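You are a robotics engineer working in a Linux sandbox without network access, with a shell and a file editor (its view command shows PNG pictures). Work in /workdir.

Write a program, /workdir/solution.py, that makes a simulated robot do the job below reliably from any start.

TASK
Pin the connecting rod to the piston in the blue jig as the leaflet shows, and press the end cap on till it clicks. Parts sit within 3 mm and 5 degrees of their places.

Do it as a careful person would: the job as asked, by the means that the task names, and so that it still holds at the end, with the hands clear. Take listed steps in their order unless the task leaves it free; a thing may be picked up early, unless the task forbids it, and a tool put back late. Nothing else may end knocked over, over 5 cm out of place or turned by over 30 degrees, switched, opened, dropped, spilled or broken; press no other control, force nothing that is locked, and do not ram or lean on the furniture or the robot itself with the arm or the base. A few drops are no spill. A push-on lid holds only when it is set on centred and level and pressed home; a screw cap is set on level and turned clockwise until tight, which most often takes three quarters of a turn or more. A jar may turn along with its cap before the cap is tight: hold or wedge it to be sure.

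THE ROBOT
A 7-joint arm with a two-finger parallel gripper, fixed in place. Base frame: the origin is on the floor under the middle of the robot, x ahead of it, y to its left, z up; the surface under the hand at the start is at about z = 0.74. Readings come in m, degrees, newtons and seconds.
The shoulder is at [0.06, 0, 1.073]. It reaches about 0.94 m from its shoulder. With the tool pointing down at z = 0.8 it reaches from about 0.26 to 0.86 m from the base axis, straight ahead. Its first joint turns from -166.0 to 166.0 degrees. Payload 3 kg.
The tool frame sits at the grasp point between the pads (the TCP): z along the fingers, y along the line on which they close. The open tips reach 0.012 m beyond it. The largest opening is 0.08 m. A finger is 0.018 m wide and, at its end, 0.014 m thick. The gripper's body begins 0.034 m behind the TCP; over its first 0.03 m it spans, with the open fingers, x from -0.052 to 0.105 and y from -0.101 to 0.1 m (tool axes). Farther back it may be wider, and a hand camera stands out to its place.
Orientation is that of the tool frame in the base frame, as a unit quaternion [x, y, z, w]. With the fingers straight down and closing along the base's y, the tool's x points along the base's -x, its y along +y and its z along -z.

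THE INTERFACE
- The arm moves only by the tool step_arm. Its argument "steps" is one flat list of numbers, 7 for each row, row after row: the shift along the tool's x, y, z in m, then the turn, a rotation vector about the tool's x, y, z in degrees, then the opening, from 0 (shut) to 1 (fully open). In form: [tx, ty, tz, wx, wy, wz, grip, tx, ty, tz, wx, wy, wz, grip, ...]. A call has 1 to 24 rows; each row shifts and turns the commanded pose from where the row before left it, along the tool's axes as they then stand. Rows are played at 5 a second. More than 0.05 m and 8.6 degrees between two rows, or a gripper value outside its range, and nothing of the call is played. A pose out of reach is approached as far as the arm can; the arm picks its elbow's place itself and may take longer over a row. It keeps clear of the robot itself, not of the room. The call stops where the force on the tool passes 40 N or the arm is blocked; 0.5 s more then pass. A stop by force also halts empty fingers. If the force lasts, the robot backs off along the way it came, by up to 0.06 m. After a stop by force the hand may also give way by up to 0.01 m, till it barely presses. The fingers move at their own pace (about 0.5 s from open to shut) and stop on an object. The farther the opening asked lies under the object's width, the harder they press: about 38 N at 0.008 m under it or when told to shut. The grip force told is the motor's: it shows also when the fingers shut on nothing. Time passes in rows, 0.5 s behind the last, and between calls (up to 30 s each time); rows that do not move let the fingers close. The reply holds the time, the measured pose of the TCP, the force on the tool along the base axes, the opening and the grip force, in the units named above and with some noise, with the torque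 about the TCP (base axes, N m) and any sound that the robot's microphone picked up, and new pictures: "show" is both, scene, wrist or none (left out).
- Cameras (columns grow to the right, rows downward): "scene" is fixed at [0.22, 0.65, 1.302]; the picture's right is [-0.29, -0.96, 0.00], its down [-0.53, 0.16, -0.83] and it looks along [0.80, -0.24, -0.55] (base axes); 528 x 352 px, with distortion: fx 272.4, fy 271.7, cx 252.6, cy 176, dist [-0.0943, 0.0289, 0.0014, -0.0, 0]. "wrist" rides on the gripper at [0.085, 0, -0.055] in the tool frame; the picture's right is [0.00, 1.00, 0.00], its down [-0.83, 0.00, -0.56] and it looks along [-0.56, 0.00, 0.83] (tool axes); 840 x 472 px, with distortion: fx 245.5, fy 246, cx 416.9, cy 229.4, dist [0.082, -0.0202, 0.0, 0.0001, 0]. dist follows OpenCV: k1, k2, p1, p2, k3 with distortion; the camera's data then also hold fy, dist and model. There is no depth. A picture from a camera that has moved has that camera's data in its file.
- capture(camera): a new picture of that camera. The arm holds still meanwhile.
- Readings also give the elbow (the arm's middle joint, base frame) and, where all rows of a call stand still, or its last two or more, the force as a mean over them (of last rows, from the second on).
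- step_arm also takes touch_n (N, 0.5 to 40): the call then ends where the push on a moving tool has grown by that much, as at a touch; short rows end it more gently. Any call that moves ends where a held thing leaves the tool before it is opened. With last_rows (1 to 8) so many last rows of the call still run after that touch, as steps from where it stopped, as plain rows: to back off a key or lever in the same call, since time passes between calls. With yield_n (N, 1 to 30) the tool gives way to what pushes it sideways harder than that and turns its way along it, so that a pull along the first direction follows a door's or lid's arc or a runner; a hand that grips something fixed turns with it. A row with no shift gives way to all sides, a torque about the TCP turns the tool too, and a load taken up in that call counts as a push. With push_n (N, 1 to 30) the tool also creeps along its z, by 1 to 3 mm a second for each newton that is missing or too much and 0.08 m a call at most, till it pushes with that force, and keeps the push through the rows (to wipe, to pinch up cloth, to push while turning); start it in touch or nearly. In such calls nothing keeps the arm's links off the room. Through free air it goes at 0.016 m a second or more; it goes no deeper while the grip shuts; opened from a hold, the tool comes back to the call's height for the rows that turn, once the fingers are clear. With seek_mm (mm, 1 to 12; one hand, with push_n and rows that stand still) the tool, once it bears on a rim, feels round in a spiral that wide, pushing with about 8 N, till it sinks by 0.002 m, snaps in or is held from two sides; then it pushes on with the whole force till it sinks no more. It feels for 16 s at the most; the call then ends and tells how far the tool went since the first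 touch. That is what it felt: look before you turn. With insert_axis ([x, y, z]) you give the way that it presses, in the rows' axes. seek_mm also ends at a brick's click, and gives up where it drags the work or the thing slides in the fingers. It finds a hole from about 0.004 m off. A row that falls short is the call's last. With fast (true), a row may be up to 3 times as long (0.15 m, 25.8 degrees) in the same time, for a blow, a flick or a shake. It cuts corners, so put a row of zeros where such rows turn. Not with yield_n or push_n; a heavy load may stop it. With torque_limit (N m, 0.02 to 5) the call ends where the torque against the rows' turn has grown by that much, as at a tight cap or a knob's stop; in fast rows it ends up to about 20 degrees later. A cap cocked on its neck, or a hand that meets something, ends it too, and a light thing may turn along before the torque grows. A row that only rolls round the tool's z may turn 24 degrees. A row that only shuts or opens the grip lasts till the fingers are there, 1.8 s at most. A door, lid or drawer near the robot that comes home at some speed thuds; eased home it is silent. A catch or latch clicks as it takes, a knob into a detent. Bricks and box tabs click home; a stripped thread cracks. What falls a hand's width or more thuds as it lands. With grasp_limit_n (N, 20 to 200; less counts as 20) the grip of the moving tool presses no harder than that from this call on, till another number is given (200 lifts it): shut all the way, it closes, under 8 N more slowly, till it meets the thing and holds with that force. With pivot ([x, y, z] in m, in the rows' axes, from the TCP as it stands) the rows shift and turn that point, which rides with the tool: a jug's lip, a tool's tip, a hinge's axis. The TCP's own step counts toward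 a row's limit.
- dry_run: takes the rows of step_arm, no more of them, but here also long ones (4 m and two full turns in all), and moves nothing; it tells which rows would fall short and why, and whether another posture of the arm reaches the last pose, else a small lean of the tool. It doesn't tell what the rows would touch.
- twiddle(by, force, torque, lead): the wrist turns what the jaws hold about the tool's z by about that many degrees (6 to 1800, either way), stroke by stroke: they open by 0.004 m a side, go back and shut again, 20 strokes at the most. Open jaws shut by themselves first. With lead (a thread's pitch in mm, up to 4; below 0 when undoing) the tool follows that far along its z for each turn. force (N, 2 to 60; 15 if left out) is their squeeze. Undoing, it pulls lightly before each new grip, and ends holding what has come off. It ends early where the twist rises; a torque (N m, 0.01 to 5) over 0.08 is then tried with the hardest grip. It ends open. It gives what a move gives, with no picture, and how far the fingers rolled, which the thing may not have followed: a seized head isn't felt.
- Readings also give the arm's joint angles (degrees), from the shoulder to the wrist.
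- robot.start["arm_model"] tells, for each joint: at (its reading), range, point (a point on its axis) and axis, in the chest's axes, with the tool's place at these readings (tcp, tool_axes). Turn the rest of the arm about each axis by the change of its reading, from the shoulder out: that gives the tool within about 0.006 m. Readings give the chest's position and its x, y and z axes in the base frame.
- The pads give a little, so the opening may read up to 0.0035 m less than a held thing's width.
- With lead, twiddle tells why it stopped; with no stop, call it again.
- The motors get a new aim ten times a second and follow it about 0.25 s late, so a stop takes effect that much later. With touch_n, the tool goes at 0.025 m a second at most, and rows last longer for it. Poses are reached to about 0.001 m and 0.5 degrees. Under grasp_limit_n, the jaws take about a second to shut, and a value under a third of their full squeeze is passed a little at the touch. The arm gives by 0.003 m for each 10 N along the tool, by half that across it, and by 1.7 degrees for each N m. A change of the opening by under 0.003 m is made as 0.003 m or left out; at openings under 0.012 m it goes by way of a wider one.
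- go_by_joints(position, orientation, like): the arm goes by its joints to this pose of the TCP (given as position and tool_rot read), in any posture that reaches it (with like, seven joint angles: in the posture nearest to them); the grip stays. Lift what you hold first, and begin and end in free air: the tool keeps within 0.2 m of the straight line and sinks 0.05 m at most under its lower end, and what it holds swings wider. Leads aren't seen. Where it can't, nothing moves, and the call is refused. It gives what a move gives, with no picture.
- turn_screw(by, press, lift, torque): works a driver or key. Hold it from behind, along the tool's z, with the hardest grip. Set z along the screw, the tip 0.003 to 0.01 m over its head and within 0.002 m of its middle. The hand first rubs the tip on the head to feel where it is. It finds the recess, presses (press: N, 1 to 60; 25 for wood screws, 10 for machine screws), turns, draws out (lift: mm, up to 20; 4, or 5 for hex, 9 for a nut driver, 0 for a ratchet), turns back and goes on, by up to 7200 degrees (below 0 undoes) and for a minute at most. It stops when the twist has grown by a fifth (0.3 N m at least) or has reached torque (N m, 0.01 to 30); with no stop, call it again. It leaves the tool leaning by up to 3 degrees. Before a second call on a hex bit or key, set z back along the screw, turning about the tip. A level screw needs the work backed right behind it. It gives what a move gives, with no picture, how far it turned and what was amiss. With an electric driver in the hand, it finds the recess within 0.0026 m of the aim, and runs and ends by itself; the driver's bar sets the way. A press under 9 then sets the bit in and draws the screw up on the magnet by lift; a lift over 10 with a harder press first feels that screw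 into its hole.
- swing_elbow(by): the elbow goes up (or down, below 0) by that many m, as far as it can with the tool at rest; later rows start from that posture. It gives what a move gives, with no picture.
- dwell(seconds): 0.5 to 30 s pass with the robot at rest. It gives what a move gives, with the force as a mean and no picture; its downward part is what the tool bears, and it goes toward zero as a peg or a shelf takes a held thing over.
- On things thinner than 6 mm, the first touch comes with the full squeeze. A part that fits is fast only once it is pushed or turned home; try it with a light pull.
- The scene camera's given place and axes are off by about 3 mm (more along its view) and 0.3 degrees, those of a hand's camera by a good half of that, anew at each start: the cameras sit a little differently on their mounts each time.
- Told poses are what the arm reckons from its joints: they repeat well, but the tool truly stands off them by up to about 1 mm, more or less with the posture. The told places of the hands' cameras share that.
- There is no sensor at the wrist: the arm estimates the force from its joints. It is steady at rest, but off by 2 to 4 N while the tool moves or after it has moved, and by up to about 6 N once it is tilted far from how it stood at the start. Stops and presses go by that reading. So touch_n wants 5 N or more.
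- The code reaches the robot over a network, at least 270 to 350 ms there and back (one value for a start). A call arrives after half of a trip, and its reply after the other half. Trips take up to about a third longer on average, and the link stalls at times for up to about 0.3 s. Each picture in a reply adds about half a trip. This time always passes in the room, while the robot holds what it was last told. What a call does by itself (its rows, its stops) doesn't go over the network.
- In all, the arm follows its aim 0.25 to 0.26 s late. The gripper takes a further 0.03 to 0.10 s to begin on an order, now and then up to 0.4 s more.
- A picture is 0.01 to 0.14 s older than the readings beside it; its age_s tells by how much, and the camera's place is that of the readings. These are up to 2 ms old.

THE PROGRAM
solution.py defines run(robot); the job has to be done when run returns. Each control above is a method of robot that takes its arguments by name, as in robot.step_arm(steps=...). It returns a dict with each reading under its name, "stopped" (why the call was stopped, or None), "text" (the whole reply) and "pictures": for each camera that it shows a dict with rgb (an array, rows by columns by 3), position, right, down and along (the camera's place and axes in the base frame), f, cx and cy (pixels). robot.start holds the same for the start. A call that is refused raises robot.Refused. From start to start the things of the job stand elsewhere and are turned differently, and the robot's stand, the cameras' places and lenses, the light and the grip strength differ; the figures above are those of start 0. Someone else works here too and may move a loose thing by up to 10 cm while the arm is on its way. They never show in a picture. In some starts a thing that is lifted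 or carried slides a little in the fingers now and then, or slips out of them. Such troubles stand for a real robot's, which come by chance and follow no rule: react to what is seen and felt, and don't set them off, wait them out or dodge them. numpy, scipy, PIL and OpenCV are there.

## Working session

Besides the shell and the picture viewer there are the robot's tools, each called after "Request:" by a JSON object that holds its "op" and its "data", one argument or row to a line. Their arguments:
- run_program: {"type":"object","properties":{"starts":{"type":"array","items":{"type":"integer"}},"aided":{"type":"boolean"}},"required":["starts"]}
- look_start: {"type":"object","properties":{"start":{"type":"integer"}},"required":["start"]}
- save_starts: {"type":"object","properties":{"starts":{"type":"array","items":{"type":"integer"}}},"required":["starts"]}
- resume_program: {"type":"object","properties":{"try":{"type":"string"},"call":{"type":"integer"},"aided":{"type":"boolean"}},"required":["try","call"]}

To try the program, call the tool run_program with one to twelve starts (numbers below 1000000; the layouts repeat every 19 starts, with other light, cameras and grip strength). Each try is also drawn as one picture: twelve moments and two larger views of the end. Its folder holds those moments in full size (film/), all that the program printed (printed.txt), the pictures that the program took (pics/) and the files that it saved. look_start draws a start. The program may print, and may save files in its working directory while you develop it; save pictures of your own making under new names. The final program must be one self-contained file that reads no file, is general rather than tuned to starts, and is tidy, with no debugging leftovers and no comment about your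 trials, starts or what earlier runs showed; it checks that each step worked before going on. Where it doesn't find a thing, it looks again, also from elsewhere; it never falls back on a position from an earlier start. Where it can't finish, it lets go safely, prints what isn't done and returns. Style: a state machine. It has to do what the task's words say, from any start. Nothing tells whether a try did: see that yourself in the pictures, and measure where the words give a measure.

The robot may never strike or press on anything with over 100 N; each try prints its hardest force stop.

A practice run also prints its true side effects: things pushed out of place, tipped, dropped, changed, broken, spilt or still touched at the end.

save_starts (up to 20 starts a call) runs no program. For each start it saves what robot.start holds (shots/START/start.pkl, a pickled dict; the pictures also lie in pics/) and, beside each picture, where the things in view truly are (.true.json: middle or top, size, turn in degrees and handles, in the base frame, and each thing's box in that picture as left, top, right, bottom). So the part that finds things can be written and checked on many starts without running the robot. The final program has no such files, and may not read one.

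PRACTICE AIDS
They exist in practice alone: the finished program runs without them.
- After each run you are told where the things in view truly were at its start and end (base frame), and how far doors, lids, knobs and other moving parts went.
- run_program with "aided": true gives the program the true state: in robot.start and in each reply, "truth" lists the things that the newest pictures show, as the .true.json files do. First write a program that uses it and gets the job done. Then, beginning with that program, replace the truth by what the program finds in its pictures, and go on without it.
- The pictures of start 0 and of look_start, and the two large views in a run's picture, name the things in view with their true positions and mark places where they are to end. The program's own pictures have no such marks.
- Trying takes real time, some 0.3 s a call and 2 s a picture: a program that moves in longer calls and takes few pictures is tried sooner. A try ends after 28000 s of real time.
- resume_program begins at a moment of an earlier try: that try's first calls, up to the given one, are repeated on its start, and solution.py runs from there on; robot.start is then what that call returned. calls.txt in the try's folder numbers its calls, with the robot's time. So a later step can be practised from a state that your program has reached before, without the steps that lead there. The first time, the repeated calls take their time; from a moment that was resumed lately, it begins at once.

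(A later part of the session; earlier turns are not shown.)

```bash
cd /workdir; free -g; nproc; ls; ls src dev; wc -l src/*.py dev/*.py; cat build.sh; ls runs | tail -20
```

```text
               total        used        free      shared  buff/cache   available
Mem:               3           0           3           0           0           3
Swap:              0           0           0
2
__pycache__
build.sh
dev
pics
runs
shots
solution.py
src
start0
dev:
ba.py
base.py
debug.py
dims.py
dims2.py
dims3.py
extra_circlip.py
extra_fine.py
fixt.py
gather_job.py
jig.pkl
lib.py
t.py
util.py
x.py

src:
10_geometry.py
20_models.py
30_vision.py
35_find.py
40_motion.py
45_plan.py
50_job.py
   191 src/10_geometry.py
    72 src/20_models.py
   203 src/30_vision.py
   267 src/35_find.py
   281 src/40_motion.py
   187 src/45_plan.py
   419 src/50_job.py
    26 dev/ba.py
    35 dev/base.py
    85 dev/debug.py
    68 dev/dims.py
    46 dev/dims2.py
    25 dev/dims3.py
    10 dev/extra_circlip.py
    14 dev/extra_fine.py
    34 dev/fixt.py
    50 dev/gather_job.py
    35 dev/lib.py
    16 dev/t.py
    28 dev/util.py
    18 dev/x.py
  2110 total
#!/bin/bash
# build.sh -> final ; build.sh dev [extra] -> with hooks
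cd /workdir
cat src/[1-5]*.py > solution.py
if [ "$1" = dev ]; then
  { echo; echo "EXTRA = r'''"; [ -n "$2" ] && cat dev/extra_$2.py; echo "'''"; cat dev/debug.py; } >> solution.py
fi
python -m py_compile solution.py
013_start7
013_start9
014_start0
014_start10
014_start12
014_start19
014_start29
014_start7
015_start0
015_start1
015_start10
015_start11
015_start2
015_start3
015_start4
015_start5
015_start6
015_start7
015_start8
015_start9
```

```bash
cd /workdir; cat src/0*.py 2>/dev/null; cat src/10_geometry.py src/20_models.py src/30_vision.py
```

```text
"""Pins a connecting rod to a piston in the blue jig and presses the end cap on.

The job runs as a state machine (class Job). Things are found by colour in the hand camera's
pictures and measured by fitting their edges; every move is checked against a model of the bench.
Lengths are in metres unless a name says mm. A pose is a 4 x 4 matrix in the base frame.
"""
import collections
import functools
import itertools

import cv2
import numpy as np
from scipy.spatial import ConvexHull
from scipy.spatial.transform import Rotation

MM = 1e-3
X, Y, Z = np.eye(3)


# ---------------------------------------------------------------- geometry

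def pose(position=(0, 0, 0), rotation=None):
    result = np.eye(4)
    result[:3, 3] = position
    if rotation is not None:
        result[:3, :3] = rotation
    return result


def turn(axis, degrees):
    return pose(rotation=cv2.Rodrigues(np.radians(degrees) * np.asarray(axis, float))[0])


def shift_mm(x=0.0, y=0.0, z=0.0):
    return pose(np.array([x, y, z]) * MM)


def twist(vector):
    """The pose for three shifts and a rotation vector."""
    return pose(vector[:3], cv2.Rodrigues(np.asarray(vector[3:], float))[0])


def inverse(frame):
    return pose(-frame[:3, :3].T @ frame[:3, 3], frame[:3, :3].T)


def apply(frame, points):
    return np.asarray(points) @ frame[:3, :3].T + frame[:3, 3]


def moved(frame, shift):
    return pose(frame[:3, 3] + shift, frame[:3, :3])


def unit(vectors):
    return vectors / np.maximum(np.linalg.norm(vectors, axis=-1, keepdims=True), 1e-12)


def heading(vector):
    return np.degrees(np.arctan2(vector[1], vector[0]))


def wrap(degrees, middle=0.0):
    return (degrees - middle + 180.0) % 360.0 - 180.0 + middle


def angle_between(a, b):
    return np.degrees(np.arccos(np.clip(unit(a) @ unit(b), -1, 1)))


def rotation_vector(frame):
    return Rotation.from_matrix(frame[:3, :3]).as_rotvec()


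def swing(source, target):
    """The shortest turn that takes one direction to another."""
    return turn(unit(np.cross(source, target) + 1e-9 * X), angle_between(source, target))


def gap(a, b):
    return float(np.linalg.norm(a[:3, 3] - b[:3, 3]))


def turn_gap(a, b):
    return float(np.degrees(np.linalg.norm(rotation_vector(inverse(a) @ b))))


def raised(frame, mm):
    return moved(frame, mm * MM * Z)


class Shape:
    """A rigid thing as convex pieces, with points along the edges that a picture can show.

    Rings are the rims of holes and screws; edges less than skin_mm under the surface count as in sight.
    """

    def __init__(self, pieces_mm, rings_mm=(), spacing_mm=3.0, skin_mm=0.25):
        self.skin = skin_mm * MM
        self.hulls = [ConvexHull(np.asarray(piece, float) * MM) for piece in pieces_mm]
        self.planes = [np.unique(hull.equations.round(7), axis=0) for hull in self.hulls]
        self.corners = [hull.points[hull.vertices] for hull in self.hulls]
        self.vertices = np.vstack(self.corners)
        rows = [row for hull in self.hulls for row in self._hull_edges(hull, spacing_mm * MM)]
        rows += [row for ring in rings_mm for row in self._ring_edges(*ring, spacing_mm)]
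        rows = np.array(rows)
        rows = rows[self.distance(rows[:, :3]) > -self.skin]
        self.points, self.tangents, self.normals_a, self.normals_b = np.split(rows[:, :12], 4, axis=1)
        self.sharp, self.lengths = rows[:, 12] > 0, rows[:, 13]
        self.low, self.high = self.vertices.min(axis=0), self.vertices.max(axis=0)
        self.middle = (self.low + self.high) / 2
        probes = np.vstack([self.vertices, self.points])
        self.probes = probes[np.unique((probes / (2.5 * MM)).round(), axis=0, return_index=True)[1]]

    @staticmethod
    def _hull_edges(hull, spacing):
        for face, neighbours in enumerate(hull.neighbors):
            for opposite, other in enumerate(neighbours):
                a, b = hull.equations[face, :3], hull.equations[other, :3]
                if other < face or a @ b > 0.9999:
                    continue
                start, end = hull.points[np.delete(hull.simplices[face], opposite)]
                length = np.linalg.norm(end - start)
                count = max(1, round(length / spacing))
                for part in (np.arange(count) + 0.5) / count:
                    yield np.r_[start + part * (end - start), unit(end - start), a, b, a @ b < 0.9, length / count]

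    @staticmethod
    def _ring_edges(centre, radius, normal, spacing):
        u = np.roll(np.abs(normal), 1)
        v = np.cross(normal, u)
        count = max(24, round(2 * np.pi * radius / spacing))
        for angle in np.arange(count) * 2 * np.pi / count:
            point = np.add(centre, radius * (np.cos(angle) * u + np.sin(angle) * v))
            tangent = np.cos(angle) * v - np.sin(angle) * u
            yield np.r_[point * MM, tangent, normal, normal, 1, 2 * np.pi * radius * MM / count]

    def distance(self, points):
        """Signed distance of points to the shape; never too large outside it."""
        return np.min([(points @ planes[:, :3].T + planes[:, 3]).max(axis=1) for planes in self.planes], axis=0)

    def nearest(self, points, far=0.03):
        points = points[np.all((points > self.low - far) & (points < self.high + far), axis=1)]
        return min(far, self.distance(points).min()) if len(points) else far

    def hides(self, points, eye):
        """Which points the shape hides from the eye, all in the shape's frame."""
        hidden = np.zeros(len(points), bool)
        for planes in self.planes:
            here = points @ planes[:, :3].T + planes[:, 3] + self.skin
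            there = planes[:, :3] @ eye + planes[:, 3] + self.skin
            with np.errstate(divide='ignore', invalid='ignore'):
                crossing = here / (here - there)
            enters = np.where(here > 0, np.where(there > 0, np.inf, crossing), 0).max(axis=1)
            leaves = np.where((here <= 0) & (there > 0), crossing, 1).min(axis=1)
            hidden |= enters < leaves
        return hidden

    def facing(self, eye):
        """Which edge points show as a crease or an outline from the eye."""
        sight = eye - self.points
        a, b = (sight * self.normals_a).sum(axis=-1) > 0, (sight * self.normals_b).sum(axis=-1) > 0
        return np.where(self.sharp, a | b, a ^ b)


def box(xs, ys, zs):
    return list(itertools.product(xs, ys, zs))


def prism_y(profile_xz, ys):
    return [(x, y, z) for x, z in profile_xz for y in ys]


def prism_x(profile_yz, xs):
    return [(x, y, z) for y, z in profile_yz for x in xs]


def circle(radius, sides=48):
    angles = np.arange(sides) * 2 * np.pi / sides
    return radius * np.c_[np.cos(angles), np.sin(angles)]


def turned(profile_rz, x=0.0, y=0.0, sides=48):
    """A body of revolution about an upright axis."""
    return [(x + u, y + v, z) for radius, z in profile_rz for u, v in circle(radius, sides)]


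def mirrored(*pieces):
    return [np.array(piece) * (1, side, 1) for piece in pieces for side in (1, -1)]


# ---------------------------------------------------------------- the things, in mm

def cradle(x):
    """The cream blocks that take a piston whose bore stands at x."""
    pieces = [box((-21, 12.4), (-13, 13), (12, 19)),
              prism_y([(30.6, 12), (42.1, 12), (42.1, 37.2), (35.1, 37.2), (30.6, 31.2)], (-18, 18))]
    pieces += mirrored(prism_x([(14, 12), (31, 12), (31, 26.5), (25, 26.5), (14, 15.2)], (-21, 29.1)))
    return [np.add(piece, (x, 0, 0)) for piece in pieces]


def screws(x, y, z, radius=5):
    return [((sx * x, sy * y, z), radius, Z) for sx in (1, -1) for sy in (1, -1)]


def piston_shape():
    """Origin where bore and axis cross, x to the crown, z to the side without the circlip."""
    crown = np.array(turned([(27, 14.6), (27, 30), (26.2, 31)]))[:, [2, 0, 1]]
    angles = np.linspace(-1, 1, 17) * np.arcsin(21.1 / 27)
    skirt = prism_x([(side * 27 * np.cos(a), 27 * np.sin(a)) for a in angles for side in (1, -1)], (-21, 15.1))
    return Shape([crown, skirt], [((0, 0, side * 20.2), 7.2, side * Z) for side in (1, -1)], skin_mm=1.0)


def rod_shape():
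    """Origin in the big end, x to the small end."""
    shank = box((16,), (-8.8, 8.8), (-5, 5)) + box((80,), (-5.6, 5.6), (-5, 5))
    eyes = [((x, 0, side * 8), radius, side * Z) for x, radius in ((0, 14.3), (88, 7.2)) for side in (1, -1)]
    return Shape([turned([(19.8, -8), (19.8, 8)]), turned([(11.3, -8), (11.3, 8)], 88, sides=32), shank], eyes)


@functools.lru_cache(None)
def finger_pieces(opening_mm):
    half = opening_mm / 2
    pad = box((-9, 9), (half, half + 14), (-7, 12))
    stem = box((-9, 9), (half + 6, half + 16), (-7,)) + box((-10.5, 10.5), (half + 14, half + 27), (-36, -27))
    return mirrored(pad, stem, box((-12, 12), (half + 6, half + 27), (-36, -24)))


@functools.lru_cache(None)
def gripper_outline(opening_mm):
    """What the hand camera sees of the gripper, in the tool frame."""
    return Shape(finger_pieces(opening_mm) + [box((-52, 24), (-130, 130), (-70, -34))], spacing_mm=10)


@functools.lru_cache(None)
def gripper_shape(opening_mm):
    """Fingers, body, camera, camera stalk and wrist, in the tool frame."""
    return Shape(finger_pieces(opening_mm) + [
        box((-53, 33), (-104, 104), (-135, -33)),
        prism_y([(70, -62), (97, -44), (113, -70), (87, -88)], (-26, 26)),
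        prism_y([(30, -84), (30, -102), (85, -64), (90, -82)], (-8, 8)),
        turned([(60, -290), (60, -135)], sides=12)], spacing_mm=8)


JIG = Shape([box((-117, 117), (-49.6, 49.6), (0, 12)),
             prism_y([(-102.7, 12), (26.1, 12), (26.1, 26.8), (23.1, 31.8), (-102.7, 31.8)], (-27, 27))]
            + mirrored(prism_x([(20.4, 31.8), (27, 31.8), (27, 36.9), (22.4, 36.9)], (-102.7, -32.4)),
                       turned([(3, 31.8), (3, 37.7)], -22.6, 14.9, 24))
            + cradle(48.5), screws(106.6, 39, 12.8))
NEST = Shape([box((-50, 50), (-50, 50), (0, 12))] + cradle(-10), screws(40, 39.5, 12.8))
SOCKET = Shape([box((-29.5, 29.5), (-29.5, 29.5), (0, 4)), turned([(14, 4), (14, 16)], sides=24)],
               screws(22, 22, 4.8))
LEAFLET = Shape([prism_y([(0, 0), (134, 264), (140, 264), (190, 0)], (-211, 211))], spacing_mm=10)
PISTON = piston_shape()
ROD = rod_shape()
PIN = Shape([turned([(6, -17.75), (7, -16.75), (7, 16.75), (6, 17.75)], sides=32)],
            [((0, 0, side * 17.75), 3.7, side * Z) for side in (1, -1)], spacing_mm=2)
CAP = Shape([turned([(9.5, 0), (9.5, 4.3), (3, 5.5)], sides=32), turned([(5.2, -4.4), (7, -2.6), (7, 0)], sides=32)],
            spacing_mm=2)
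SHAPES = {'jig': JIG, 'nest': NEST, 'socket': SOCKET, 'leaflet': LEAFLET,
          'piston': PISTON, 'rod': ROD, 'pin': PIN, 'cap': CAP}


# ---------------------------------------------------------------- pictures

GAMMA = 2.2
CAMERA_LEAN = 34.22
CAMERA_IN_TOOL = shift_mm(85, 0, -55) @ turn(Y, -CAMERA_LEAN) @ turn(Z, 90)


def ramp(values, low, high):
    return np.clip((values - low) / (high - low), 0, 1)


class View:
    """One picture and its camera; for the hand camera also the tool's pose and the gripper's opening."""

    def __init__(self, picture, opening=None):
        u, _, vt = np.linalg.svd(np.c_[picture['right'], picture['down'], picture['along']])
        self.told = pose(picture['position'], u @ vt)
        self.camera = self.told
        self.tool, self.opening = self.told @ inverse(CAMERA_IN_TOOL), opening
        self.focal = np.array([picture['f'], picture.get('fy', picture['f'])])
        self.centre = np.array([picture['cx'], picture['cy']])
        self.lens = np.array(picture.get('dist', np.zeros(5)), float)
        self.rgb = np.asarray(picture['rgb'], np.float32)
        self.size = np.array(self.rgb.shape[1::-1])
        self.tones = ((self.rgb + 0.3 * np.median(self.rgb)) / 255) ** GAMMA
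        self.open = np.ones(self.rgb.shape[:2], np.float32)
        if opening is not None:
            self.open *= 1 - self.cover(gripper_outline(round(opening / MM)), self.tool, 5)

    @property
    def eye(self):
        return self.camera[:3, 3]

    def project(self, points, camera=None):
        """Pixels of points in the base frame; those outside the lens's field go off the picture."""
        camera = self.camera if camera is None else camera
        local = (points - camera[:3, 3]) @ camera[:3, :3]
        depth = np.maximum(local[..., 2], 1e-4)
        x, y = local[..., 0] / depth, local[..., 1] / depth
        r = x * x + y * y
        k1, k2, p1, p2, k3 = self.lens
        gain = np.where(r < 3.8, 1 + r * (k1 + r * (k2 + r * k3)), 1.0)
        bent = np.stack([x * gain + 2 * p1 * x * y + p2 * (r + 2 * x * x),
                         y * gain + p1 * (r + 2 * y * y) + 2 * p2 * x * y], axis=-1)
        return np.clip(bent * self.focal + self.centre, -3000, 3000)

    @staticmethod
    def read(image, pixels):
        flat = pixels.reshape(-1, 2).astype(np.float32)
        padded = np.pad(flat, ((0, -len(flat) % 1000), (0, 0))).reshape(-1, 1000, 2)
        values = cv2.remap(image, padded, None, cv2.INTER_LINEAR).reshape(-1, *image.shape[2:])
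        return values[:len(flat)].reshape(pixels.shape[:-1] + image.shape[2:])

    def colours(self):
        """Per pixel, how far it is of each colour. The green of the bench serves as the white balance."""
        red, green, blue = np.log(cv2.GaussianBlur(self.rgb, (0, 0), 0.7) + 6).transpose(2, 0, 1)
        bench = (green - red > 0.12) & (green - blue > 0.03) & (self.open > 0)
        bench |= bench.sum() < 500
        warm, yellow, light = (tone - np.median(tone[bench]) for tone in (red - green, green - blue, green))
        is_blue = ramp(-yellow, 0.25, 0.4) * ramp(-warm, -0.25, -0.12)
        is_brass = ramp(yellow, 0.22, 0.42) * ramp(warm, 0.2, 0.3)
        foreign = ramp(warm, 0.09, 0.19)
        return np.dstack([(1 - foreign) * ramp(yellow, -0.3, -0.18), is_blue, is_brass,
                          ramp(warm, 0.24, 0.33) * ramp(-light, -0.6, -0.3) * (1 - is_brass),
                          foreign * (1 - is_brass) * (1 - is_blue), ramp(light, 0.1, 0.5)]).astype(np.float32)

    def light(self):
        return np.log(cv2.GaussianBlur(self.rgb.mean(axis=2), (0, 0), 0.6) + 6)

    @functools.lru_cache(16)
    def edge_maps(self, spread_px):
        """Nearness to an edge, for each of eight directions across it."""
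        tones = cv2.GaussianBlur(self.tones, (0, 0), 0.8)
        level = GAMMA * cv2.GaussianBlur(tones, (0, 0), 2).mean(axis=2)
        dx, dy = (cv2.Sobel(tones, cv2.CV_32F, *order) / (8 * level[..., None]) for order in ((1, 0), (0, 1)))
        xx, xy, yy = (dx * dx).sum(axis=2), (dx * dy).sum(axis=2), (dy * dy).sum(axis=2)
        strength, direction = ramp(np.sqrt(xx + yy), 0.015, 0.06), np.arctan2(2 * xy, xx - yy)
        return np.array([cv2.GaussianBlur(np.float32(strength * ramp(np.cos(direction - k * np.pi / 4), 0.4, 0.85)),
                                          (0, 0), spread_px) for k in range(8)]) * max(1.0, 0.6 * spread_px)

    def cover(self, shape, frame, grow_px=0):
        """The mask of a shape's outline in the picture."""
        mask = np.zeros(self.rgb.shape[:2], np.uint8)
        for hull in shape.hulls:
            corners = apply(frame, hull.points[hull.simplices])
            steps = np.linspace(0, 1, 8 if len(corners) < 40 else 1, endpoint=False)[:, None, None, None]
            points = (corners + steps * (np.roll(corners, 1, axis=1) - corners)).reshape(-1, 3)
            points = points[(points - self.eye) @ self.camera[:3, 2] > 5 * MM]
            if len(points) > 2:
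                cv2.fillConvexPoly(mask, cv2.convexHull(self.project(points).round().astype(np.int32)), 1)
        return cv2.dilate(mask, np.ones((2 * grow_px + 1,) * 2, np.uint8)).astype(np.float32)


class Match:
    """The edge points of a shape that a view shows, each with the picture's edge nearest to it."""

    def __init__(self, view, shape, frame, reach_px, others=()):
        eye = apply(inverse(frame), view.eye)
        index = np.flatnonzero(shape.facing(eye))
        self.expected = shape.lengths[index].sum()
        index = index[~shape.hides(shape.points[index], eye)]
        points = apply(frame, shape.points[index])
        pixels = view.project(points)
        keep = (view.read(view.open, pixels) > 0.99) & np.all((pixels > 5) & (pixels < view.size - 6), axis=1)
        for other, place in others:
            back = inverse(place)
            keep[keep] = ~other.hides(apply(back, points[keep]), apply(back, view.eye))
        index, points, pixels = index[keep], points[keep], pixels[keep]
        along = view.project(points + 0.1 * MM * shape.tangents[index] @ frame[:3, :3].T) - pixels
        self.view, self.points = view, shape.points[index]
        self.lengths = np.linalg.norm(along, axis=1) * shape.lengths[index] / (0.1 * MM)
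        along = unit(along)
        self.normals = along[:, ::-1] * (1, -1)
        self.offsets, self.strengths = self._search(view, pixels, along, reach_px)
        self.targets = pixels + self.offsets[:, None] * self.normals

    def _search(self, view, pixels, along, reach_px):
        if not len(pixels):
            return np.zeros(0), np.zeros(0)
        step = 0.5
        offsets = np.arange(-reach_px - 3 * step, reach_px + 3.5 * step, step)
        line = pixels[:, None] + offsets[:, None] * self.normals[:, None]
        profile = sum(view.read(view.tones, line + side * along[:, None]) for side in (-1.2, 0, 1.2)) / 3
        slope = np.linalg.norm(profile[:, 4:] + profile[:, 3:-1] - profile[:, 1:-3] - profile[:, :-4], axis=2) / 3
        slope /= GAMMA * np.linalg.norm(profile, axis=2).mean(axis=1, keepdims=True) / np.sqrt(3) + 1e-6
        before, middle, after, offsets = slope[:, :-2], slope[:, 1:-1], slope[:, 2:], offsets[3:-3]
        merit = np.minimum(middle, 0.1 + 0.2 * middle) * np.exp(-(offsets / reach_px) ** 2)
        merit *= (middle >= before) & (middle > after)
        pick = np.arange(len(pixels)), merit.argmax(axis=1)
        a, b, c = before[pick], middle[pick], after[pick]
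        fine = np.clip(0.5 * (a - c) / np.minimum(a - 2 * b + c, -1e-6), -0.5, 0.5)
        return offsets[pick[1]] + step * fine, np.clip((b - 0.012) / 0.04, 0, 1) * (merit[pick] > 0)

    def errors(self, frame, camera=None):
        return ((self.view.project(apply(frame, self.points), camera) - self.targets) * self.normals).sum(axis=1)

    @property
    def weights(self):
        return self.strengths * np.minimum(self.lengths, 6.0) / 6.0


def robust_solve(errors, weights, start, usual, scale_px, rounds=3):
    """A Gauss-Newton step toward the values that make the errors least; usual holds their likely sizes."""
    now = errors(start)
    slopes = np.array([(errors(start + 1e-5 * axis) - now) / 1e-5 for axis in np.eye(len(start))]).T * usual
    change = np.zeros(len(start))
    for _ in range(rounds):
        trust = weights / (1 + ((now + slopes @ change) / scale_px) ** 2) ** 2
        change = -np.linalg.solve(slopes.T * trust @ slopes + np.eye(len(start)) * scale_px ** 2,
                                  slopes.T @ (trust * now) + scale_px ** 2 * start / usual)
    return start + change * usual


def agreement(matches):
    """The share of the visible edges that the pictures confirm."""
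    confirmed = sum((m.lengths * m.strengths * np.exp(-(m.offsets / 1.0) ** 2)).sum() for m in matches)
    return confirmed / (sum(m.lengths.sum() for m in matches) + 10.0)


def freedom(shifts_mm, turns_degrees):
    """How far a pose may be off, along and about three axes."""
    return np.r_[np.broadcast_to(shifts_mm, 3) * MM, np.radians(np.broadcast_to(turns_degrees, 3))]


FREE = freedom(15, 20)
RESTING = freedom((15, 15, 0.1), (0.01, 0.01, 20))
NUDGED = freedom(1, 0.3)


def fit(views, shape, frame, usual=FREE, reaches=(6, 4, 3, 2, 1.5), others=(), axes=np.eye(4)):
    """Draws a pose onto the edges in the views; also tells how well they agree with it."""
    pivot = pose(frame[:3, 3], axes[:3, :3])
    relative, change = inverse(pivot) @ frame, np.zeros(6)
    for reach in reaches:
        matches = [Match(view, shape, frame, reach, others) for view in views]
        change = robust_solve(lambda v: np.concatenate([m.errors(pivot @ twist(v) @ relative) for m in matches]),
                              np.concatenate([m.weights for m in matches]), change, usual, reach / 2)
        frame = pivot @ twist(change) @ relative
    return frame, agreement([Match(view, shape, frame, 2.0, others) for view in views])


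def best_fit(views, shape, frames, **options):
    return max((fit(views, shape, frame, **options) for frame in frames), key=lambda result: result[1])


def calibrate(views, jig):
    """The jig's pose and the error of the hand camera's mounting, from views all round the jig."""
    starts = [jig @ shift_mm(x, y) for x in (-6, 0, 6) for y in (-6, 0, 6)]
    seen = [best_fit([view], JIG, starts, usual=freedom(4, 0.3))[0] for view in views]
    change = np.zeros(12)
    for reach, scale in ((2, 10), (2, 3), (2, 1), (1.5, 0.75)):
        matches = [Match(view, JIG, place, reach) for view, place in zip(views, seen)]
        change = robust_solve(
            lambda v: np.concatenate([m.errors(jig @ twist(v[:6]), m.view.told @ twist(v[6:])) for m in matches]),
            np.concatenate([m.weights for m in matches]), change, np.r_[FREE, freedom(3, 0.3)], scale)
        for view in views:
            view.camera = view.told @ twist(change[6:])
        seen = [jig @ twist(change[:6])] * len(views)
    return seen[0], twist(change[6:]), agreement(matches)
```

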